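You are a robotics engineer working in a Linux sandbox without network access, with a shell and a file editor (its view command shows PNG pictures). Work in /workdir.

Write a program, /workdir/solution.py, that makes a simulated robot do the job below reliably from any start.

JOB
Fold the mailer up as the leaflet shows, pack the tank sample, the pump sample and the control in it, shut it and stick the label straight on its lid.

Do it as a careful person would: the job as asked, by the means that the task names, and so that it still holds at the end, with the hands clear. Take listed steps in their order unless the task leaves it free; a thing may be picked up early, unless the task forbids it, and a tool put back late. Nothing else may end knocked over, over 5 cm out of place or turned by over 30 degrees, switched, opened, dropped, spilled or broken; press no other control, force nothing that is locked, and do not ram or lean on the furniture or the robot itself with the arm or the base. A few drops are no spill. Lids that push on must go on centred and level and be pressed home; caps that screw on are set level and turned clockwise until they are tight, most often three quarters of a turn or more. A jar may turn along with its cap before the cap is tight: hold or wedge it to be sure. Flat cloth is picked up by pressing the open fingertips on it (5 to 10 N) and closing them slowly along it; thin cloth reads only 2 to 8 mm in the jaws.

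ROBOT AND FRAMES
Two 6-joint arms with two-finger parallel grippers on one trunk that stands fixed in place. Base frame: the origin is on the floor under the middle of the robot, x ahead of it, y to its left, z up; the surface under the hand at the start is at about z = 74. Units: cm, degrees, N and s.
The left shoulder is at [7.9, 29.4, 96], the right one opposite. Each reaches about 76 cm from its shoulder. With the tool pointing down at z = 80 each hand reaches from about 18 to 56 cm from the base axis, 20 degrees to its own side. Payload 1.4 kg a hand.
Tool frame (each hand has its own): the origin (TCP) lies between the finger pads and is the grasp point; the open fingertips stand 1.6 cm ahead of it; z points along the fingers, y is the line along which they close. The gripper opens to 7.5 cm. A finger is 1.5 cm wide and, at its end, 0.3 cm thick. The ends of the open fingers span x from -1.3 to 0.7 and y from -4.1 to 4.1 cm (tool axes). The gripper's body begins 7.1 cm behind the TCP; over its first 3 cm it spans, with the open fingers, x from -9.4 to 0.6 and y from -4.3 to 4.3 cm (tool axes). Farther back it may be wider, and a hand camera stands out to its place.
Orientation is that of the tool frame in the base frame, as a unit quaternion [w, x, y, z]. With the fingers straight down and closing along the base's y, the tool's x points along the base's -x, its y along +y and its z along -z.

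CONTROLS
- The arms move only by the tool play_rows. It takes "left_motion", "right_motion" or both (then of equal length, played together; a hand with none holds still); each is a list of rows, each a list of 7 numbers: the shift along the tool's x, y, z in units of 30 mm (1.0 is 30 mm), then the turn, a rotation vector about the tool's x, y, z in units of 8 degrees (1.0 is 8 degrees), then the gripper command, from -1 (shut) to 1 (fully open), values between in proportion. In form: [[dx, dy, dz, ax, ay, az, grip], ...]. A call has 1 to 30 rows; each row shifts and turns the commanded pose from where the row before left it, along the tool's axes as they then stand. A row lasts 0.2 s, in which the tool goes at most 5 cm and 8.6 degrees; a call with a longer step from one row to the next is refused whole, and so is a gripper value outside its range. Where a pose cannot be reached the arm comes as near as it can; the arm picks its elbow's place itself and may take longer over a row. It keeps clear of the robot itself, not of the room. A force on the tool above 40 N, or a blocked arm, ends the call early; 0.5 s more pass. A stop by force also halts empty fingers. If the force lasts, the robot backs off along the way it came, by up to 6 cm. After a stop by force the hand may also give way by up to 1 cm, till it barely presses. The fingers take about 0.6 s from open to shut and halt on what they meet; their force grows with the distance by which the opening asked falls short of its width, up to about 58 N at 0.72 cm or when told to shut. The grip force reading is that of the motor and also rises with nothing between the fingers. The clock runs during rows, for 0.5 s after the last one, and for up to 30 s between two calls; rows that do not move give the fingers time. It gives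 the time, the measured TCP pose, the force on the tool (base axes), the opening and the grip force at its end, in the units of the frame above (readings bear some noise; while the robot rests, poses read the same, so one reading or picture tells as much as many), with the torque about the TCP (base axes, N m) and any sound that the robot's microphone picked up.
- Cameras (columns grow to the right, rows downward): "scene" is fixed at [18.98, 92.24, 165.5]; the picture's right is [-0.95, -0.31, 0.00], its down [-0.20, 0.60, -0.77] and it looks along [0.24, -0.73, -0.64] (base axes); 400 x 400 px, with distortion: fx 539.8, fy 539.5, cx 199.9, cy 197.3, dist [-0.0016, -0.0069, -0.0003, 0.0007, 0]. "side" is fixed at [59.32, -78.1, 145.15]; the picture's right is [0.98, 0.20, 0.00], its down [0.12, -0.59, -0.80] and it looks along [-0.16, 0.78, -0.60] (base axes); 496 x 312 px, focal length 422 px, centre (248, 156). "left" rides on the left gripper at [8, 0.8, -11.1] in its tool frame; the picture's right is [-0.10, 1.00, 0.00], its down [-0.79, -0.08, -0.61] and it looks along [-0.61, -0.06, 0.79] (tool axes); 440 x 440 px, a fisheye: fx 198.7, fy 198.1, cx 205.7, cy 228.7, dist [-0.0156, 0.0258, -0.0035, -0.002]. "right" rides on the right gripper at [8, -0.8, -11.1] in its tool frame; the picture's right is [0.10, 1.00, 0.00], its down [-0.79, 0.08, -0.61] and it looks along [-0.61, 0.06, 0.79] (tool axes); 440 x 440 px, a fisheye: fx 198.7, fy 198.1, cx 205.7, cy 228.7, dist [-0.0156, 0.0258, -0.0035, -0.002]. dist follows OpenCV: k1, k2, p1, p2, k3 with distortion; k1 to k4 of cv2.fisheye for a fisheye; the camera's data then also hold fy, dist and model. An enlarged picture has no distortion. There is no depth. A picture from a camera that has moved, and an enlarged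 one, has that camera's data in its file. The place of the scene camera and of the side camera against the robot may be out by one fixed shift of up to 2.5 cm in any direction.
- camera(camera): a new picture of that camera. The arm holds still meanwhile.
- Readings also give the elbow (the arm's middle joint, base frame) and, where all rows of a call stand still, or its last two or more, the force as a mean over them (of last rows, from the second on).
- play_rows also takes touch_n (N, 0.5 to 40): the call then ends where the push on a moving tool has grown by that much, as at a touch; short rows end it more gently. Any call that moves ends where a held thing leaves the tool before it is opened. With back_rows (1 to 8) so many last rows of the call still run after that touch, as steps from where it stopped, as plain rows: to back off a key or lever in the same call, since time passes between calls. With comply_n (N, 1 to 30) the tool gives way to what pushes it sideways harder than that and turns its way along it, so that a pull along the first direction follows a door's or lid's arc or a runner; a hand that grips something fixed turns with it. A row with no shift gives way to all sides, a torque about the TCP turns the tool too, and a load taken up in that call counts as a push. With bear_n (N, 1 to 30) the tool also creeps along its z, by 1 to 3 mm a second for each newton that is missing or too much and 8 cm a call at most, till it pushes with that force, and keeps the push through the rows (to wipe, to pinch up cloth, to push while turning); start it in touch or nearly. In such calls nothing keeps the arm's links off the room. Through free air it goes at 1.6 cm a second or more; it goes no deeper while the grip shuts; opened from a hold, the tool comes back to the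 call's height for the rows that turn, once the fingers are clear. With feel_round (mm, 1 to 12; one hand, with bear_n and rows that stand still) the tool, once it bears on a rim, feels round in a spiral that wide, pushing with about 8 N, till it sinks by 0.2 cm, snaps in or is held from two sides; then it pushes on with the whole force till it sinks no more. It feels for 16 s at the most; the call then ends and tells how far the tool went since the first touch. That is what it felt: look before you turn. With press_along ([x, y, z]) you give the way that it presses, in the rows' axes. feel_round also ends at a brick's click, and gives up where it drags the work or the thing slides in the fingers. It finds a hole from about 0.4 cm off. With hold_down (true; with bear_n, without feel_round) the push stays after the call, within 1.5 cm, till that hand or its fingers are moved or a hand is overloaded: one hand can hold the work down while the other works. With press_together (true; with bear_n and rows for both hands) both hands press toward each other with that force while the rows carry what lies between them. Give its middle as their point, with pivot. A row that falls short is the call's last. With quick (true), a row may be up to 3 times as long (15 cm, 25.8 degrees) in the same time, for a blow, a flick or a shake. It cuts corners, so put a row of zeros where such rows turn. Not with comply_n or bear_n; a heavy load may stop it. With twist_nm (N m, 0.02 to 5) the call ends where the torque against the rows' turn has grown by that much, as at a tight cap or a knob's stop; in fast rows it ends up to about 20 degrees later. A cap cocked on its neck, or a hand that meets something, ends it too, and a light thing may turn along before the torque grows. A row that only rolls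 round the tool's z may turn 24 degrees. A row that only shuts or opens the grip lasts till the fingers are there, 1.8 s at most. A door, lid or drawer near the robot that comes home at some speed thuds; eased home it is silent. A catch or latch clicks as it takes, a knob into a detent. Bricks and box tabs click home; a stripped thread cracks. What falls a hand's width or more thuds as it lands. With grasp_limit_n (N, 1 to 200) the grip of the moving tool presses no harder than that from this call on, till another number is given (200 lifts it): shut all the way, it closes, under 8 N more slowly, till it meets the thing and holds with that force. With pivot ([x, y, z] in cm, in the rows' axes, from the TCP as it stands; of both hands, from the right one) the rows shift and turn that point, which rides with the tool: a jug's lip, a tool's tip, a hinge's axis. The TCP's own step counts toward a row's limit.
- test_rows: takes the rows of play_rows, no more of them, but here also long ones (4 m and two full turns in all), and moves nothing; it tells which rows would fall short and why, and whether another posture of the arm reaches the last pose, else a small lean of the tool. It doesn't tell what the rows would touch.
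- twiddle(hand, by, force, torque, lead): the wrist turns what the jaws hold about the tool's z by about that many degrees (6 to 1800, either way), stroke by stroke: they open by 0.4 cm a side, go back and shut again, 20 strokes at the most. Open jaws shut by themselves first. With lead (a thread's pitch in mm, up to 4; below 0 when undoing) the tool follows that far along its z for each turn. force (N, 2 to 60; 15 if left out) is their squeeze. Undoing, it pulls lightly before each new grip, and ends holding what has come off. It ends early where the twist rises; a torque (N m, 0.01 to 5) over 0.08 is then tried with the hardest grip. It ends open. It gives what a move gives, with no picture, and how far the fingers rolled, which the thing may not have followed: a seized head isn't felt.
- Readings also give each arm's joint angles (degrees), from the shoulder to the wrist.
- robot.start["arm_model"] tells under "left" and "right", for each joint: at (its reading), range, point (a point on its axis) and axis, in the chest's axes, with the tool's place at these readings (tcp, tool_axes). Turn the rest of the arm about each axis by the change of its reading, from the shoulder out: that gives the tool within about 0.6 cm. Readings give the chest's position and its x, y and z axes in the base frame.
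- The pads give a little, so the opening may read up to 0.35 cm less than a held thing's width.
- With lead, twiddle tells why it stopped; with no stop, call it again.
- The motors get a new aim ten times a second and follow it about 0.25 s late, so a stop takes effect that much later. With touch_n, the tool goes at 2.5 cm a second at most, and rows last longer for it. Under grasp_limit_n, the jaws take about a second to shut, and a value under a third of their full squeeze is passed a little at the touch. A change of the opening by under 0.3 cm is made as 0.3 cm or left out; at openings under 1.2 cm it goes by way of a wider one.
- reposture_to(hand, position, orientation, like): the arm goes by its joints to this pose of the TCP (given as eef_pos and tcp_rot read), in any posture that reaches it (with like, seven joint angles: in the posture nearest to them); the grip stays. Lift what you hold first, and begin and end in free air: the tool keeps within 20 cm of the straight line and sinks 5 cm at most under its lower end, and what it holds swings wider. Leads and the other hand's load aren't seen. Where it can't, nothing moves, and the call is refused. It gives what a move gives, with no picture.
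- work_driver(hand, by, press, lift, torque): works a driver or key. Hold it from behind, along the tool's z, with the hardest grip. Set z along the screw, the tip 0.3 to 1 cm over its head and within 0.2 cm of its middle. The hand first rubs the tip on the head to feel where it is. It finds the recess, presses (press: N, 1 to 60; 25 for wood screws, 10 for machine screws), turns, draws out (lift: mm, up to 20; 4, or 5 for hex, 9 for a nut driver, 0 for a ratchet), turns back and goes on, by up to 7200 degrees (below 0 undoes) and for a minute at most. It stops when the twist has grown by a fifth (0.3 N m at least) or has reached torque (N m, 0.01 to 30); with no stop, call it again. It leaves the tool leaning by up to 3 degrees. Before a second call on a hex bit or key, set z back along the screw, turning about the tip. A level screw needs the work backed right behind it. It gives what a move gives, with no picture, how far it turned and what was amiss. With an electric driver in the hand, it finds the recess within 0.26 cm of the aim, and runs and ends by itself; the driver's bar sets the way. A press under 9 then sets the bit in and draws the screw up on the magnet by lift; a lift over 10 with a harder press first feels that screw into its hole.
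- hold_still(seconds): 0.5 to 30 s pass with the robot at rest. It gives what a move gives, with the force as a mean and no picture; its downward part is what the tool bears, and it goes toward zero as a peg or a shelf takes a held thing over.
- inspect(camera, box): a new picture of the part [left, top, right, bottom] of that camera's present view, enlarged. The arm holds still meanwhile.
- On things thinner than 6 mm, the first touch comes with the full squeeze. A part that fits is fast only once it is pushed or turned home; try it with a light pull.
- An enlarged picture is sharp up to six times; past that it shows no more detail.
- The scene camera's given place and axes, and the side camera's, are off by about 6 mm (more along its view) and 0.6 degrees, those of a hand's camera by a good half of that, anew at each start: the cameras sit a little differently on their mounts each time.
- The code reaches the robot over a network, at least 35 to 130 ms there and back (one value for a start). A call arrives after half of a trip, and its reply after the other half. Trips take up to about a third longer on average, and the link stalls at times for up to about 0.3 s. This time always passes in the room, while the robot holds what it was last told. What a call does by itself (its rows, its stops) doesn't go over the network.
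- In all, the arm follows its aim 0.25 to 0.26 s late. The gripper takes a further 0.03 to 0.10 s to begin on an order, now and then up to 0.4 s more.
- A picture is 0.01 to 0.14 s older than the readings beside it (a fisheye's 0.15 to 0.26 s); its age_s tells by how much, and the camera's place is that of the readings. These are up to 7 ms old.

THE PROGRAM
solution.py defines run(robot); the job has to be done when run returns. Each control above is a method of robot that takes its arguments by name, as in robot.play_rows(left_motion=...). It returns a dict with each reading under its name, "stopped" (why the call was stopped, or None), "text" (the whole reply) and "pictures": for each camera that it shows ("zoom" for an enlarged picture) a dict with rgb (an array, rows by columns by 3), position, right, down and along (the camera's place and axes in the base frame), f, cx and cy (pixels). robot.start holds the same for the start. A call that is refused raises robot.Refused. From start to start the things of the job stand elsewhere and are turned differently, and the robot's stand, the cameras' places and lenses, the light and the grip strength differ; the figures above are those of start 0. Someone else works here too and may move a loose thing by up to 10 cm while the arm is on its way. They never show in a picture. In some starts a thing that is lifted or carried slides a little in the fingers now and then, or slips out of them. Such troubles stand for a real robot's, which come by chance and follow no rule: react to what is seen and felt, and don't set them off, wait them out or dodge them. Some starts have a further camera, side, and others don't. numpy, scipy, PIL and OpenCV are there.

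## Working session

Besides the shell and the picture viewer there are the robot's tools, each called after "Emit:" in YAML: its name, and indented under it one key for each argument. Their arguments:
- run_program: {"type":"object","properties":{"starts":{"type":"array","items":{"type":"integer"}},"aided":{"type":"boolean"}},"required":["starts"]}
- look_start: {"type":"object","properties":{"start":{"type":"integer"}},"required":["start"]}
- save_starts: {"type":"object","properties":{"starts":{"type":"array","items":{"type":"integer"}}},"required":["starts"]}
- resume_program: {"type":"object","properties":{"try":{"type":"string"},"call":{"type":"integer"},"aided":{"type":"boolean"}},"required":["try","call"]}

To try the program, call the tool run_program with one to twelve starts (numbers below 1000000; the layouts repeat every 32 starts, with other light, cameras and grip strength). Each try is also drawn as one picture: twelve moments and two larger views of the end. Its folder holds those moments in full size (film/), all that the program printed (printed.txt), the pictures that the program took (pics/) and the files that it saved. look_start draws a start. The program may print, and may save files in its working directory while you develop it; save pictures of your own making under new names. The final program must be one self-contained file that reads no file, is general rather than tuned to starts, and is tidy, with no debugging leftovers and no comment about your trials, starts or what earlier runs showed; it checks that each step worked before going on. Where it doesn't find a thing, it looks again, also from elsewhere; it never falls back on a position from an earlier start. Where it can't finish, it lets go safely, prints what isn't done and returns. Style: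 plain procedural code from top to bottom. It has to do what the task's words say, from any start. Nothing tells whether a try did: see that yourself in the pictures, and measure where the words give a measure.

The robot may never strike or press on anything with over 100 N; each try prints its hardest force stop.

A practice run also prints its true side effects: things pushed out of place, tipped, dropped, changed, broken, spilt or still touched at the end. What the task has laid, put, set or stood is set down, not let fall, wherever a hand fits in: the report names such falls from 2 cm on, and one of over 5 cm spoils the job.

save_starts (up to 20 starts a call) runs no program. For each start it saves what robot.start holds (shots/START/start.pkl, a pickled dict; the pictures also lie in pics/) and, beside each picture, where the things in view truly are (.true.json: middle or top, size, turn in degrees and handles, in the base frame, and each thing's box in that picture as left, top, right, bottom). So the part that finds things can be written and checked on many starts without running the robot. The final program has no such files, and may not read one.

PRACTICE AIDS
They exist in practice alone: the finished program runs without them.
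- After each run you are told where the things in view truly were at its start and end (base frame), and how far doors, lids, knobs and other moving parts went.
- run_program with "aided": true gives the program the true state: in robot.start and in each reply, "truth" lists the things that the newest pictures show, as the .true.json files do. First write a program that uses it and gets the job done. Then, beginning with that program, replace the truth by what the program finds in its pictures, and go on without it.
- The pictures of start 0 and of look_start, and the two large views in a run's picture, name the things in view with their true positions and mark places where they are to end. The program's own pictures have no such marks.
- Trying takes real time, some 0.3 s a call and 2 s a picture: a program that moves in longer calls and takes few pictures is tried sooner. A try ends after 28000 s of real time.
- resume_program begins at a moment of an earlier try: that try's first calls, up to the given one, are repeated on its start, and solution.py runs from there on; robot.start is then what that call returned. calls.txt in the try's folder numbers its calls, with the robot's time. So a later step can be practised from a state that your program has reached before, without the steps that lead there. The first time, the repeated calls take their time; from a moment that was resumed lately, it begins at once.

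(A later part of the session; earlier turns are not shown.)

```bash
cd /workdir && wc -l src/*.py && cat src/a_core.py
```

```text
   349 src/a_core.py
   278 src/b_cam.py
   128 src/c_survey.py
    71 src/d_mailer.py
   107 src/d_room.py
   147 src/d_sight.py
   121 src/d_things.py
   340 src/e_fold.py
   159 src/f_lid.py
   139 src/g_jars.py
   112 src/h_label.py
   117 src/i_plan.py
   175 src/z_run.py
  2243 total
"""Fold a roll-end mailer, pack three sample jars in it, shut it and label it."""
import re

import cv2
import numpy as np
from scipy.ndimage import map_coordinates
from scipy.optimize import least_squares
from scipy.spatial.transform import Rotation

HANDS = ('left', 'right')
SIDE = {'left': 1, 'right': -1}
OTHER = {'left': 'right', 'right': 'left'}
TABLE = 74.0
UP = np.array([0.0, 0.0, 1.0])
JOINTS = [0, 1, 3, 4, 5, 6]
STIFFNESS = np.array([80, 80, 80, 17, 12, 12])
OPEN, SHUT = 7.5, 0.08

# All that the program knows: readings, commanded poses, calibration and the mailer's state.
K = {}


class Trouble(Exception):
    """A step that cannot be finished."""


def need(condition, complaint):
    if not condition:
        raise Trouble(complaint)


# ---------------------------------------------------------------- geometry

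def vec(*v):
    return np.array(v, float)


def unit(v):
    v = np.asarray(v, float)
    return v / np.linalg.norm(v)


def cross(a, b):
    return np.array([a[1] * b[2] - a[2] * b[1], a[2] * b[0] - a[0] * b[2], a[0] * b[1] - a[1] * b[0]])


def turn(v):
    """Rotation matrix of a rotation vector."""
    return cv2.Rodrigues(np.asarray(v, float))[0]


def spin(axis, degrees):
    return turn(unit(axis) * np.radians(degrees))


def rotvec(R):
    v = vec(R[2, 1] - R[1, 2], R[0, 2] - R[2, 0], R[1, 0] - R[0, 1]) / 2
    s, c = np.linalg.norm(v), (np.trace(R) - 1) / 2
    if c < -0.9:
        return Rotation.from_matrix(R).as_rotvec()
    return v if s < 1e-9 else v * np.arctan2(s, c) / s


def angle_between(A, B):
    return np.degrees(np.linalg.norm(rotvec(A.T @ B)))


def wrap(degrees):
    return (degrees + 180) % 360 - 180


def sin(degrees):
    return np.sin(np.radians(degrees))


def cos(degrees):
    return np.cos(np.radians(degrees))


def tan(degrees):
    return np.tan(np.radians(degrees))


def lerp(a, b, count):
    return [tuple(np.add(a, np.subtract(b, a) * k / count)) for k in range(1, count + 1)]


def tool(fingers, camera_side):
    """Tool axes from the way the fingers point and the side that the hand camera is on."""
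    z = unit(fingers)
    x = unit(np.asarray(camera_side, float) - z * np.dot(camera_side, z))
    return np.column_stack([x, cross(z, x), z])


# ---------------------------------------------------------------- arm model

def read_arm(model, chest):
    u, _, v = np.linalg.svd(np.array(model['tool_axes']).T)
    return dict(at=np.radians(model['at'])[JOINTS], range=np.radians(model['range'])[JOINTS],
                point=np.array(model['point'])[JOINTS] + chest, axis=[unit(model['axis'][j]) for j in JOINTS],
                tcp=np.array(model['tcp']) + chest, axes=u @ v)


def forward(hand, q):
    """Nominal tool pose for joint angles, with each joint's point and axis."""
    arm = K['arm'][hand]
    R, t = np.eye(3), np.zeros(3)
    points, axes = np.empty((6, 3)), np.empty((6, 3))
    for j in range(6):
        p, a = arm['point'][j], arm['axis'][j]
        points[j], axes[j] = R @ p + t, R @ a
        Q = turn(a * (q[j] - arm['at'][j]))
        t = t + R @ (p - Q @ p)
        R = R @ Q
    return R @ arm['tcp'] + t, R @ arm['axes'], points, axes


def inverse(hand, p, R, q):
    """Joint angles for a nominal pose, and by how much (cm) they miss it."""
    limits = K['arm'][hand]['range']
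    for _ in range(40):
        a, A, points, axes = forward(hand, q)
        error = np.r_[p - a, 15 * rotvec(R @ A.T)]
        if np.linalg.norm(error) < 0.02:
            break
        J = np.vstack([np.cross(axes, a - points).T, 15 * axes.T])
        pull = J.T @ error
        J[:, (q <= limits[:, 0]) & (pull < 0) | (q >= limits[:, 1]) & (pull > 0)] = 0
        step = np.linalg.solve(J.T @ J + (0.3 + 8 * np.linalg.norm(error)) * np.eye(6), J.T @ error)
        new = np.clip(q + step * min(1, 0.4 / np.abs(step).max()), limits[:, 0], limits[:, 1])
        if np.abs(new - q).max() < 1e-4:
            break
        q = new
    return q, np.linalg.norm(error)


# An arm's error: joint offsets, shift and turn of its mount, give of the joints under their
# own weight, shift and turn of the hand camera. These are the values to expect and their spread.
ERROR_MEAN = np.r_[np.zeros(6), 0, 0, 0, 0, -0.018, 0, np.radians([0, 0.05, 0.1, 0.3, 0.15, 0]), np.zeros(6)]
ERROR_SPREAD = np.r_[np.radians([0.6, 0.9, 1.2, 4.5, 2.5, 2.5]), 1.2, 0.6, 0.4, 0.006, 0.012, 0.004,
                     np.radians([0.001, 0.05, 0.15, 0.2, 0.2, 0.001]), 0.35, 0.35, 0.4, 0.006, 0.006, 0.006]


def weight_torques(points, axes, p, R):
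    masses = ((1.2, (points[1] + points[2]) / 2), (0.9, (points[2] + points[3]) / 2),
              (0.45, (points[3] + points[4]) / 2), (0.4, points[5]), (0.7, p + R @ vec(-4, 0, -10)))
    torques = np.zeros(6)
    for j in range(1, 6):
        arm = sum(m * (c - points[j]) for m, c in masses[j - 1:])
        torques[j] = 0.0981 * (arm[0] * axes[j][1] - arm[1] * axes[j][0])
    return torques


def true_pose(hand, p, R, q, error=None):
    """Where the tool truly is when it reads (p, R) at joint angles q."""
    e = K['error'][hand] if error is None else error
    a, A, points, axes = forward(hand, q)
    b, B, _, _ = forward(hand, q + e[:6] + e[12:18] * weight_torques(points, axes, a, A))
    mount, foot = turn(e[9:12]), K['arm'][hand]['point'][0]
    return foot + e[6:9] + mount @ (b + p - a - foot), mount @ B @ A.T @ R


def reading_for(hand, p, R, q):
    """The reading at which the tool truly is at (p, R), with its joint angles and their miss."""
    a, A, _, _ = forward(hand, q)
    for _ in range(4):
        b, B = true_pose(hand, a, A, q)
        if np.linalg.norm(p - b) + 0.25 * angle_between(B, R) < 0.03:
            return a, A, q, 0.0
        a, A = a + p - b, R @ B.T @ A
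        q, miss = inverse(hand, a, A, q)
    return a, A, q, miss


def reading(hand):
    r = K['last']
    w, x, y, z = r[hand + '_tcp_rot']
    return (np.array(r[hand + '_eef_pos'], float), Rotation.from_quat([x, y, z, w]).as_matrix(),
            np.radians(r[hand + '_joint angles'])[JOINTS])


def where(hand):
    return true_pose(hand, *reading(hand))


def width(hand):
    return K['last'][hand + '_width']


def posture(hand, p, R):
    """Joint angles at which the tool truly is at a pose, and by how much they miss it."""
    foot, best = K['arm'][hand]['point'][0], (None, np.inf)
    wrist = p + R @ vec(-4.4, 0, -24) - foot
    for pitch, roll in ((90, 0), (45, 60), (45, -60)):
        start = np.radians([-SIDE[hand] * np.degrees(np.arctan2(wrist[1], wrist[0])), 35, 100, 30, pitch, roll])
        if best[1] > 5:
            best = min(best, reading_for(hand, p, R, start)[2:], key=lambda found: found[1])
    return best


def slack(hand, p, R):
    """Degrees that the joints have left at a pose; below 0 if it is out of reach."""
    q, miss = posture(hand, p, R)
    if miss > 0.1:
        return -10 * miss
    limits = K['arm'][hand]['range']
    room = np.degrees(np.minimum(q - limits[:, 0], limits[:, 1] - q))
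    return (room - [0, 0, 12, 0, 8, 0]).min()


# ---------------------------------------------------------------- moving

def call(name, **arguments):
    reply = getattr(K['robot'], name)(**arguments)
    if 't' in reply:
        K['last'] = {key: value for key, value in reply.items() if key != 'pictures'}
    K['clicks'] += sum('click' in line for line in reply['text'].split('\n') if line.startswith('heard'))
    return reply


def begin(robot):
    start = robot.start
    K.clear()
    K.update(robot=robot, last=start, clicks=0, command={}, goal={}, push={}, trim={},
             contact={hand: vec(0, 0, 1.6) for hand in HANDS}, opening={hand: OPEN for hand in HANDS},
             arm={hand: read_arm(start['arm_model'][hand], np.array(start['chest position'])) for hand in HANDS},
             error={hand: ERROR_MEAN.copy() for hand in HANDS}, sights=[], tips={},
             pose=None, folds={}, jars={}, label=None, holder=None, load=None, way_down=[], packed=[])
    K['cameras'] = {name: hand_view(name, picture) if name in HANDS else view_of(picture) for name, picture in start['pictures'].items()}
    K['fixed'] = {name: np.zeros(6) for name in K['cameras'] if name not in HANDS}
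    for hand in HANDS:
        resume_from_reading(hand)


def resume_from_reading(hand):
    K['command'][hand] = reading(hand)
    K['goal'][hand] = where(hand)
    K['push'][hand], K['trim'][hand] = np.zeros(6), np.zeros(3)


def give(hand, q, push):
    """The shift and turn by which the soft arm has to be sent beyond a pose to push there with a force and a moment."""
    p, R, points, axes = forward(hand, q)
    bend = (np.cross(axes, p + R @ K['contact'][hand] - points) @ push[:3] / 100 + axes @ push[3:]) / STIFFNESS
    return np.r_[bend @ np.cross(axes, p - points), bend @ axes]


def play(paths, speed=4.0, turning=8.0, rest=0, push=None, carrying=False, **options):
    """Move hands together through equally many true poses (p, R, opening or None); speeds are per row.

    A hand's push (N) is built up on the way to the first pose and stays. Returns whether all of them were within reach."""
    hands = list(paths)
    rows, marks = {hand: [] for hand in hands}, {hand: [] for hand in hands}
    goal, command, opening = dict(K['goal']), dict(K['command']), dict(K['opening'])
    pushed = dict(K['push'])
    push = dict(pushed, **{hand: np.r_[force, np.zeros(6)][:6] for hand, force in (push or {}).items()})

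    def add_row(hand, p, R, force):
        a, A, q = command[hand]
        b, B, q, _ = reading_for(hand, p + K['trim'][hand], R, q)
        beyond = give(hand, q, force)
        shift, twist = A.T @ (b + beyond[:3] - a), np.degrees(rotvec(A.T @ turn(beyond[3:]) @ B))
        part = min(1, 4.95 / max(np.linalg.norm(shift), 1e-6), 8.55 / max(np.linalg.norm(twist), 1e-6))
        command[hand] = a + A @ shift * part, A @ turn(np.radians(twist) * part), q
        grip = float(np.clip(opening[hand] / OPEN * 2 - 1, -1, 1))
        rows[hand].append([*(shift * part / 3).tolist(), *(twist * part / 8).tolist(), grip])
        marks[hand].append((command[hand], (p, R), opening[hand], force))

    for stops in zip(*paths.values()):
        count = 1
        for hand, (p, R, _) in zip(hands, stops):
            count = max(count, np.linalg.norm(p - goal[hand][0]) / speed, angle_between(goal[hand][1], R) / turning,
                        np.linalg.norm(push[hand] - pushed[hand]) / 5)
        count = int(np.ceil(count - 1e-6))
        for hand, (p, R, wide) in zip(hands, stops):
            a, A = goal[hand]
            opening[hand] = opening[hand] if wide is None else wide
            for f in np.arange(1, count + 1) / count:
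                K['trim'][hand] = K['trim'][hand] * np.exp(-np.linalg.norm(p - a) / count / 8)
                add_row(hand, a + (p - a) * f, A @ turn(rotvec(A.T @ R) * f), pushed[hand] + (push[hand] - pushed[hand]) * f)
            goal[hand], pushed[hand] = (p, R), push[hand]
    for hand in hands:
        rows[hand] += [[0.0] * 6 + rows[hand][-1][6:]] * rest
        marks[hand] += marks[hand][-1:] * rest
    done, total = 0, len(rows[hands[0]])
    while done < total:
        reply = call('play_rows', **{hand + '_motion': rows[hand][done:done + 30] for hand in hands}, **options)
        cut = bool(reply['stopped']) or 'out of reach' in reply['text']
        folded_away = re.search(r'stopped in row (\d+).*held thing left', reply['text']) if not carrying else None
        done = min(done + (int(folded_away[1]) if folded_away else 30), total)
        for hand in hands:
            K['command'][hand], K['goal'][hand], K['opening'][hand], K['push'][hand] = marks[hand][done - 1]
            if cut and not folded_away:
                resume_from_reading(hand)
        for hand in hands if cut else ():
            realign(hand)
        if reply['stopped'] and not folded_away:
            raise Trouble(f"the {' and the '.join(hands)} hand was stopped ({reply['stopped']})")
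        if cut and not folded_away:
            return False
    return True


def follow(hand, stops, push=None, **options):
    return play({hand: stops}, push=None if push is None else {hand: push}, **options)


def move(hand, p, R=None, opening=None, **options):
    return follow(hand, [(p, K['goal'][hand][1] if R is None else R, opening)], **options)


def shift(hand, by, **options):
    return move(hand, K['goal'][hand][0] + by, **options)


def set_jaws(hand, opening, rest=2, **options):
    return move(hand, K['goal'][hand][0], None, opening, rest=rest, **options)


def realign(hand):
    """After a stop only the robot knows the commanded pose. Set it anew, with the hand in free air."""
    p, R, _ = K['command'][hand]
    x, y, z, w = Rotation.from_matrix(R).as_quat().tolist()
    try:
        call('reposture_to', hand=hand, position=p.tolist(), orientation=[w, x, y, z], like=K['last'][hand + '_joint angles'])
    except K['robot'].Refused:
        resume_from_reading(hand)


def settle(hand):
    """Take out what the joints' friction has left between a free hand and its goal, for the moves nearby."""
    miss = K['goal'][hand][0] - where(hand)[0]
    if np.linalg.norm(miss) < 0.8:
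        K['trim'][hand] = K['trim'][hand] + miss


def lag(hand):
    """The shift and turn from where a hand is to its goal."""
    (p, R), (a, A) = K['goal'][hand], where(hand)
    return np.r_[p - a, rotvec(R @ A.T)]


def needed_push(hand, most):
    """The push that would bring a loaded hand to its goal, up to a force."""
    soft = np.column_stack([give(hand, K['command'][hand][2], load) for load in np.eye(6)])
    scale = vec(1, 1, 1, 0.05, 0.05, 0.05)
    A = soft * scale / scale[:, None]
    push = K['push'][hand] + scale * np.linalg.solve(A.T @ A + 1e-4 * np.eye(6), A.T @ (lag(hand) / scale))
    return push * min(1, most / np.linalg.norm(push[:3]))
```

```bash
cd /workdir && cat src/i_plan.py src/z_run.py dev.py
```

```text
# ---------------------------------------------------------------- where to work

def stage_needs():
    """For each stage the stops of the hands and the mailer as balls, laid out with the mailer at the origin."""
    kept = K['pose'], K['folds']
    K['pose'], K['folds'] = np.zeros(3), {}
    needs = {'pry': ([('right', stop) for stop in (pry_stops(0)[0], pry_stops(25)[-1], wall_grip(58, frame_of((0, 2, 0))), wall_grip(68))],
                     np.vstack([mailer_balls(), mailer_balls(frame_of((0, 3, 0)))]))}
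    moments = [tipping(K['pose'], *moment) for moment in ((*TIPPED[:2], 0.5, 0, *TIPPED[4:]), TIPPED, NEARLY, DOWN)]
    needs['walls'] = ([('right', moments[0][2]['right']), ('left', backed(moments[1][2]['left'], 8.5, 5)), ('left', back_grip(130))]
                      + [pair for _, _, stops in moments[1:] for pair in stops.items()],
                      np.vstack([mailer_balls(base, folds) for base, folds, _ in moments]))
    K['folds'] = {'front': 87, 'back': 88}
    for hand in ('right', 'left'):
        stops = [back_ear_stop(hand, fold) for fold in (-25, 148)] + [front_ear_stop(hand, fold, 7) for fold in (-35, 0, 30, 65, 100)]
        stops += [backed(stops[0], 3), backed(stops[2], 3)]
        stops += [side_stop(hand, *moment) for moment in (OUTSIDE, LEVEL, (0, 90, 90, 4, 0, 45, 5.4), (0, 90, 180, 4, 3.8))]
        holding = ([('right', backed(front_wall_stop(40), 3)), ('left', back_grip(88)), ('left', back_grip(88, lifted(hand, 1))),
                    ('left', backed(back_grip(88), 8, 3))] if hand == 'right' else [('right', side_grip()), ('right', side_grip(lifted(hand, 1)))])
        needs[hand] = [(hand, stop) for stop in stops] + holding, mailer_balls()
        K['folds'].update({hand + ' ' + part: 90 for part in ('outer', 'top', 'inner', 'front ear', 'back ear')})
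    needs['lid'] = ([(hand, stop) for hand in HANDS for stop in lid_grips(hand, 4.5)[::3]]
                    + [('right', stop) for stop in (wing_stop('right', -25), wing_stop('right', 155), tuck_grip('right', 60, 0),
                                                    ridge_stop('right', 30, 0), ridge_stop('right', 70, 130))]
                    + [('left', stop) for stop in (wing_pinch('left', -25), wing_pinch('left', 174, 30), behind_stops('left')[-1])],
                    mailer_balls())
    K['pose'], K['folds'] = kept
    return needs


def best_site(stops, card, liked):
    """The site near a liked one where the stops are well within reach and all keeps clear of the feeder, and the room it takes."""
    balls = np.vstack([card] + [hand_balls(*stop) for _, stop in stops])
    sites = []
    for site in np.mgrid[33:45:1.5, -8:21:2.0, -110:-59:5.0].reshape(3, -1).T:
        beyond = max(0, moved(card, site)[:, 0].max() - K['far']) + max(0, K['near'] + 4 - site[0])
        cost = np.linalg.norm((site - liked) * (0.4, 0.25, 0.08)) + beyond
        sites.append((min(10, 5 * gap(moved(balls, site), [feeder_block()]) + 2, 4 * gap(moved(balls, site), [TRUNK]) + 4), cost, site))
    best = (-np.inf, None)
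    for merit, cost, site in sorted(sites, key=lambda option: option[1] - option[0]):
        origin, axes = frame_of(site)
        for hand, (p, R, _) in stops:
            if merit - cost > best[0]:
                merit = min(merit, slack(hand, origin + axes @ (p - TABLE * UP), axes @ R))
        best = max(best, (merit - cost, site), key=lambda option: option[0])
    return best[1], moved(balls, best[1])


def plan_sites():
    """Choose where each stage is done. The table is known to be free as far as the blank lay on it."""
    needs, sites, rooms = stage_needs(), {}, {}
    for stage, liked in (('walls', (40.5, 0, -90)), ('pry', None), ('right', (40.5, 0, -90)), ('left', (40.5, -2, -90)), ('lid', (40.5, 0, -90))):
        sites[stage], rooms[stage] = best_site(*needs[stage], beside(sites['walls'], 0, -3, 5) if liked is None else liked)
    stages = list(needs)
    for stage, before in zip(stages[1:], stages):
        rooms[stage] = np.vstack([rooms[stage], moved(needs[stage][1], (sites[stage] + sites[before]) / 2)])
    K['sites'], K['rooms'] = sites, rooms


def make_room(*rooms):
    clear_jars(np.vstack(rooms), np.vstack([K['rooms'][stage] for stage in ('walls', 'right', 'left')]))


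def route(goal):
    """Poses by which the flat blank is dragged to a goal clear of the feeder, and the room that this takes."""
    start, card = K['pose'], mailer_balls(frame_of(np.zeros(3)))
    jars, short, best = [jar_block(spot) for spot in K['jars'].values()], wrap(goal[2] - K['pose'][2]), (np.inf,)
    for turning in (short, short - 360 * np.sign(short)) if abs(short) > 130 else (short,):
        t = np.linspace(0, 1, 5 + int(abs(turning) / 12))[1:, None]
        for bow in np.mgrid[-12:13:4.0, -12:21:4.0].reshape(2, -1).T:
            poses = start + t * np.r_[goal[:2] - start[:2], turning] + np.sin(np.pi * t) * np.r_[bow, 0]
            balls = np.vstack([moved(card, pose) for pose in poses])
            cost = (4 * max(0, 2 - gap(balls, [feeder_block(), TRUNK])) + max(0, balls[:, 0].max() - K['far']) + 0.08 * np.linalg.norm(bow)
                    + 2 * max(0, K['near'] + 3 - poses[:, 0].min()) + 0.5 * max(0, balls[:, 1].max() - 34) + 0.01 * abs(turning)
                    + 0.7 * sum(gap(balls, [jar]) < 0.8 for jar in jars))
            best = min(best, (cost, poses, balls), key=lambda option: option[0])
    return best[1:]


def drag_stop(pose, y, azimuth, lean):
    """The stop at which both open fingertips stand on the blank's middle line."""
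    origin, axes = frame_of(pose)
    return tip_at(origin + axes @ vec(0, y, CARD), axes @ spin(UP, azimuth) @ tool((-sin(lean), 0, -cos(lean)), (1, 0, 0)), OPEN)


def drag_blank(poses):
    """Press both fingertips on the blank and drag it along poses, as far as one hand can."""
    best = (-np.inf,)
    for hand in HANDS:
        for y, azimuth, lean in ((y, azimuth, lean) for y in (3, 12) for azimuth in range(0, 360, 30) for lean in (0, 25)):
            rooms = []
            for pose in [K['pose'], *poses]:
                stop = drag_stop(pose, y, azimuth, lean)
                room = min(slack(hand, *stop[:2]), 8 * gap(hand_balls(*stop), standing_things()))
                if room < 6:
                    break
                rooms.append(room)
            best = max(best, (len(rooms) + 0.02 * min(rooms + [25]) - 0.02 * (y + lean / 5), len(rooms), hand, (y, azimuth, lean)))
    _, count, hand, grip = best
    need(count > 1, 'the blank lies out of reach')
    park(OTHER[hand])
    p, R, _ = drag_stop(K['pose'], *grip)
    travel(hand, (p + 5 * UP, R, OPEN), rest=1)
    expected = K['pose']
    refit(hand)
    if np.linalg.norm((K['pose'] - expected) / (2, 2, 8)) < 1:
        follow(hand, [(p + UP, R, OPEN), (p, R, OPEN)], speed=0.8)
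        shift(hand, 0, push=-11 * UP)
        follow(hand, [drag_stop(pose, *grip) for pose in poses[:count - 1]], speed=1.6, turning=5)
        for _ in range(2):
            shift(hand, 0, push=needed_push(hand, 14))
        shift(hand, 0, push=0)
        shift(hand, 9 * UP, rest=1)
        K['pose'] = np.r_[poses[count - 2][:2], wrap(poses[count - 2][2])]
        refit(hand)


# ---------------------------------------------------------------- the job, step by step

def find_things():
    """Find the jars and the label, and choose where to work."""
    card = mailer_balls()
    K.update(near=card[:, 0].min(), far=max(card[:, 0].max() + 1, 63))
    views = fixed_views() + [overview(hand) for hand in HANDS]
    K['label'] = find_label(views)
    need(K['label'] is not None, 'the label is not in view')
    K['bare'] = bare_table(views)
    for name in JARS:
        spot = find_jar(views, name)
        if spot is None:
            search_jar(name)
        else:
            K['jars'][name] = spot
    plan_sites()


def lift_front_wall():
    """Bring the blank to where it is worked on, and pry its front wall up."""
    for _ in range(12):
        off = (K['sites']['pry'] - K['pose'])[:2], wrap(K['sites']['pry'][2] - K['pose'][2])
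        if np.linalg.norm(off[0]) > 4.5 or abs(off[1]) > 12:
            poses, room = route(K['sites']['pry'])
            make_room(K['rooms']['pry'], room)
            drag_blank(poses)
        elif K['folds'].get('front', 0) < 45:
            make_room(K['rooms']['pry'])
            park('left')
            pry_front_wall()
            refit('right', front=14)
        else:
            return
    raise Trouble('the front wall does not come up')


def raise_back_wall():
    make_room(*(K['rooms'][stage] for stage in ('walls', 'right', 'left')))
    park('left')
    refit('right', front=6, back=3)
    tip_and_fork(K['sites']['walls'])
    check_hold(front=6, lid=4)


def stand_front_wall():
    hold_mailer('left')
    slide(K['sites']['right'])
    for _ in range(3):
        crease_front_wall()
        check_hold(front=8)
        if K['folds']['front'] > 79:
            return
    raise Trouble('the front wall does not stay up')


def fold_ears(hand):
    hold_mailer(OTHER[hand])
    slide(K['sites'][hand])
    for name, fold in ((hand + ' back ear', fold_back_ear), (hand + ' front ear', fold_front_ear)):
        if K['folds'].get(name, 0) < 65:
            fold(hand)
            check_hold()


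def fold_side(hand):
    hold_mailer(OTHER[hand])
    clicks = K['clicks']
    raise_side(hand)
    roll_over(hand)
    need(click_home(hand, clicks), f'the {hand} side wall did not click home')


def fold_right_ears():
    fold_ears('right')


def fold_right_side():
    fold_side('right')


def fold_left_ears():
    fold_ears('left')


def fold_left_side():
    fold_side('left')


def pack_jars():
    K['folds'].update(front=90, back=90)
    if K['holder']:
        peek(OTHER[K['holder']])
        slide(K['sites']['lid'])
        let_go(K['holder'])
    park('right')
    for _ in range(5):
        name = next((name for name in JARS if name not in K['packed']), None)
        if name is None:
            return
        if name not in K['jars']:
            search_jar(name)
        pack_jar(name)
        views = [look('left')] + fixed_views(place(0, 0, 3), 30)
        if find_jar(views, name, place(SEATS[name], 0, 0), 2.5, CARD) is not None:
            K['packed'].append(name)
    raise Trouble('the jars do not stay in the mailer')


def fold_right_wing():
    refit('left', back=3, lid=4)
    hold_lid('left')
    crease_wing('right')
    leave_lid('left')


def shut_lid():
    refit('right', back=2, lid=4)
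    hold_lid('right')
    take_wing('left')
    break_tuck('right')
    refit('right', tuck=8)
    tilt_lid('left')
    refit('right', lid=4, tuck=6)
    take_ridge('right')
    free_wing('left')
    refit('left', lid=5)
    stand_behind('left')
    tuck_in('right')
    refit('left', lid=15)
    need(K['folds']['lid'] > 84, 'the lid does not stay shut')


def stick_label():
    park('left')
    lay_label(peel_label())
    press_label()


def back_off():
    """Set down what is held, let go and draw both hands back."""
    for hand in HANDS:
        K['contact'][hand] = vec(0, 0, 1.6)
    carrier = 'left' if K['load'] in JARS else K['holder'] or 'right'
    for hand in (OTHER[carrier], carrier):
        try:
            if hand == carrier and K['way_down']:
                follow(hand, K['way_down'], speed=1.5, push=0)
            let_go(hand)
            park(hand)
        except Trouble:
            resume_from_reading(hand)
    K.update(way_down=[], load=None, holder=None)


STEPS = (calibrate_on_blank, find_things, lift_front_wall, raise_back_wall, stand_front_wall, fold_right_ears, fold_right_side,
         fold_left_ears, fold_left_side, pack_jars, fold_right_wing, shut_lid, stick_label)


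def run(robot):
    begin(robot)
    for k, step in enumerate(STEPS):
        for _ in range(3):
            try:
                step()
                break
            except Trouble as trouble:
                print(f"{step.__name__.replace('_', ' ')}: {trouble}")
                back_off()
        else:
            print('Not done:', ', '.join(step.__name__.replace('_', ' ') for step in STEPS[k:]))
            return
    park(*HANDS)
# development helpers: loads the src files into this namespace
import glob,pickle,time,json,os,traceback
for _f in sorted(glob.glob('/workdir/src/*.py')): exec(compile(open(_f).read(),_f,'exec'))
np.set_printoptions(precision=2,suppress=True,linewidth=180,formatter={'float':lambda x:'%g'%round(x+0.0,2)})
TRUTH={};N=[0];RUN=os.path.basename(os.getcwd()).replace('start','');DEV={'step':0,'keep':True}
HEAVY=('cameras','bare','rooms','sights','arm')
def _dump(name,heavy):
    os.makedirs('/workdir/st/'+RUN,exist_ok=True)
    pickle.dump(({k:v for k,v in K.items() if k!='robot' and (heavy or k not in HEAVY)},TRUTH,N[0],DEV['step']),open('/workdir/st/%s/%s.pkl'%(RUN,name),'wb'))
import builtins
def print(*a,**k):
    if DEV.get('quiet'):
        with open('log.txt','a') as f: builtins.print(*a,**k,file=f)
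        if str(a[0]).startswith(('TROUBLE','== end')): builtins.print(STEPS[min(DEV['step'],len(STEPS)-1)].__name__,*a,**k)
    else: builtins.print(*a,**k)
_call=call
def call(name,**a):
    if RUN[:3].isdigit(): _dump('c%03d'%N[0],False)
    r=_call(name,**a);N[0]+=1
    for t in r.get('truth',[]) or []: TRUTH[t['name']]=dict(t,n=N[0])
    if 'text' in r and name not in('camera','inspect'):
        ex=[l for l in r['text'].split('\n') if not (l.split(':')[0] in ('t','chest position','chest axes') or l.startswith(('left_','right_')) or 'joints allow' in l or l.startswith('stops so far'))]
        F={h:np.linalg.norm(r[h+'_wrist_force']) for h in HANDS if h+'_wrist_force' in r}
        if F and max(F.values())>30: ex.append('F %s'%np.round(list(F.values())))
        if ex: print('   !',N[0],' | '.join(ex)[:200])
    return r
def load(robot,run,n):
    """state of an earlier run at call n"""
    heavy=[pickle.load(open(f,'rb')) for f in sorted(glob.glob('/workdir/st/%s/s*.pkl'%run))]
    heavy=[h for h in heavy if h[2]<=n][-1]
    k,t,m,s=heavy if heavy[2]==n else pickle.load(open('/workdir/st/%s/c%03d.pkl'%(run,n),'rb'))
    K.clear();K.update(heavy[0]);K.update(k);K['robot']=robot;TRUTH.update(t);N[0]=m;DEV['step']=s
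    if abs(robot.start['t']-K['last']['t'])>2: print('STATE MISMATCH',robot.start['t'],K['last']['t'])
    _dump('s%03d'%N[0],True)
def truth_pose():
    t=TRUTH['mailer'];return vec(*t['centre'][:2],t['yaw'])
TN={'front':'front wall','back':'back wall','lid':'lid','tuck':'tuck flap'}
for _s in ('left','right'):
    TN.update({_s+' front ear':_s+' front ear',_s+' back ear':_s+' back ear',_s+' outer':_s+' outer wall',_s+' top':_s+' wall top',_s+' inner':_s+' inner wall',_s+' wing':_s+' lid wing'})
def short(n): return n.replace('right ','R').replace('left ','L').replace(' ear','E').replace('front','fr').replace('back','bk').replace(' ','')
def angles(doubts=()):
    if 'mailer' not in TRUTH: print('   #%d'%N[0],K['pose'],*['%s=%.0f'%(short(k),K['folds'][k]) for k in doubts]);return
    t=TRUTH['mailer'];last=max(x['n'] for x in TRUTH.values());d=K['pose']-truth_pose()-K.get('toff',0);d[2]=wrap(d[2])
    out=[]
    for k,v in TN.items():
        x=TRUTH.get('mailer '+v)
        if x is None: continue
        mine=K['folds'].get(k,0)
        if k in doubts or abs(x['now']-DEV.setdefault('shown',{}).get(k,0))>2.5:
            DEV.setdefault('shown',{})[k]=x['now']
            out.append('%s%s=%.0f%s'%('' if x['n']>=last-2 else '~',short(k),x['now'],'(%.0f)'%mine if k in doubts else ''))
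    print('   #%d'%N[0],np.round(truth_pose(),1),'err',np.round(d,1),'tilt %s'%t['tilt'] if t['tilt']>1.5 else '',*out)
_refit=refit
def refit(*h,**d):
    try: return _refit(*h,**d)
    finally: angles([k.replace('_',' ') for k in d])
def loadpic(f):
    f=f.replace('.png','').replace('.json',''); c=json.load(open(f+'.json'))
    c['rgb']=cv2.imread(f+'.png')[:,:,::-1].copy(); return c
def tip(h,f=0):
    p,R=where(h);o,M=frame_of(K['pose']);return M.T@(p+R@vec(0,f*width(h)/2,1.6)-o)
def sh(t,h,f=0):
    p,R=where(h);g,G=K['goal'][h];o,M=frame_of(K['pose'])
    print('#%d %s %s tip=%s lag=%s/%.1f F=%s w=%.2f/%.0fN'%(N[0],t,h[0],tip(h,f),M.T@(p-g),angle_between(R,G),np.round(M.T@K['last'][h+'_wrist_force']),width(h),K['last'][h+'_gripper_force']))
def st(t='',size=44,c='scene',at=None):
    look(c,place(0,2,6) if at is None else at,size);angles()
    print('   ',t,*['%s lag=%s/%.1f w=%.2f push=%s'%(h[0],np.round(-lag(h)[:3],1),np.degrees(np.linalg.norm(lag(h)[3:])),width(h),np.round(K['push'][h],1)) for h in HANDS if np.abs(K['push'][h]).max()>0 or np.linalg.norm(lag(h)[:3])>0.4 or width(h)<7])
def tjar(name): return vec(*TRUTH[name]['centre'][:2])+K['toff'][:2] if name in TRUTH and 'toff' in K else None
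_find_jar=find_jar
def find_jar(v,name,*a):
    s=_find_jar(v,name,*a);t=tjar(name)
    print('   #%d'%N[0],name,s,'' if t is None or s is None else 'err %s'%(s-t));return s
_find_label=find_label
def find_label(v,*a):
    s=_find_label(v,*a);t=TRUTH.get('label')
    print('   #%d'%N[0],'label',s,'' if t is None or s is None else 'err %s'%(s-vec(*t['centre'][:2],t['yaw'])-K['toff']));return s
_look=look
def look(c,at=None,size=46.0):
    v=_look(c,at,size)
    if K.get('pose') is not None and DEV['keep'] and RUN[:3].isdigit():
        pickle.dump(dict(view=v,truth=dict(TRUTH),n=N[0],toff=K.get('toff'),pose=K['pose'],folds=dict(K['folds']),jars=dict(K['jars']),label=K['label'],tools={h:(*where(h),width(h)) for h in HANDS}),open('/workdir/views/%s_%03d_%s.pkl'%(RUN,N[0],c),'wb'))
    return v
def steps(robot,upto=99,tries=1,resume=None):
    """run the steps from the start or from a saved state"""
    if resume is None:
        begin(robot)
        for t in robot.start.get('truth',[]) or []: TRUTH[t['name']]=dict(t,n=0)
    elif resume: load(robot,*resume)
    t0=time.time()
    for k in range(DEV['step'],min(upto,len(STEPS))):
        DEV['step']=k;_dump('s%03d'%N[0],True);step=STEPS[k]
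        print('== %d %s call %d t=%.0f wall=%.0f'%(k,step.__name__,N[0],K['last']['t'],time.time()-t0))
        for _ in range(tries):
            try: step();break
            except Trouble as e:
                print('TROUBLE',N[0],e)
                if tries>1: back_off()
        else:
            st('fail',30);return False
        if k==0 and 'mailer' in TRUTH:
            K['toff']=K['pose']-truth_pose();K['toff'][2]=wrap(K['toff'][2]);print('   toff',K['toff'],'misfits',np.round([s['misfit'] for s in K['sights']],1),list(K['cameras']))
        if k==1: print('  ',*['%s%s'%(a[0],b) for a,b in K['sites'].items()])
    DEV['step']=min(upto,len(STEPS));_dump('s%03d'%N[0],True)
    if upto>=len(STEPS): park(*HANDS)
    print('== end call %d t=%.0f wall=%.0f'%(N[0],K['last']['t'],time.time()-t0));return True
```

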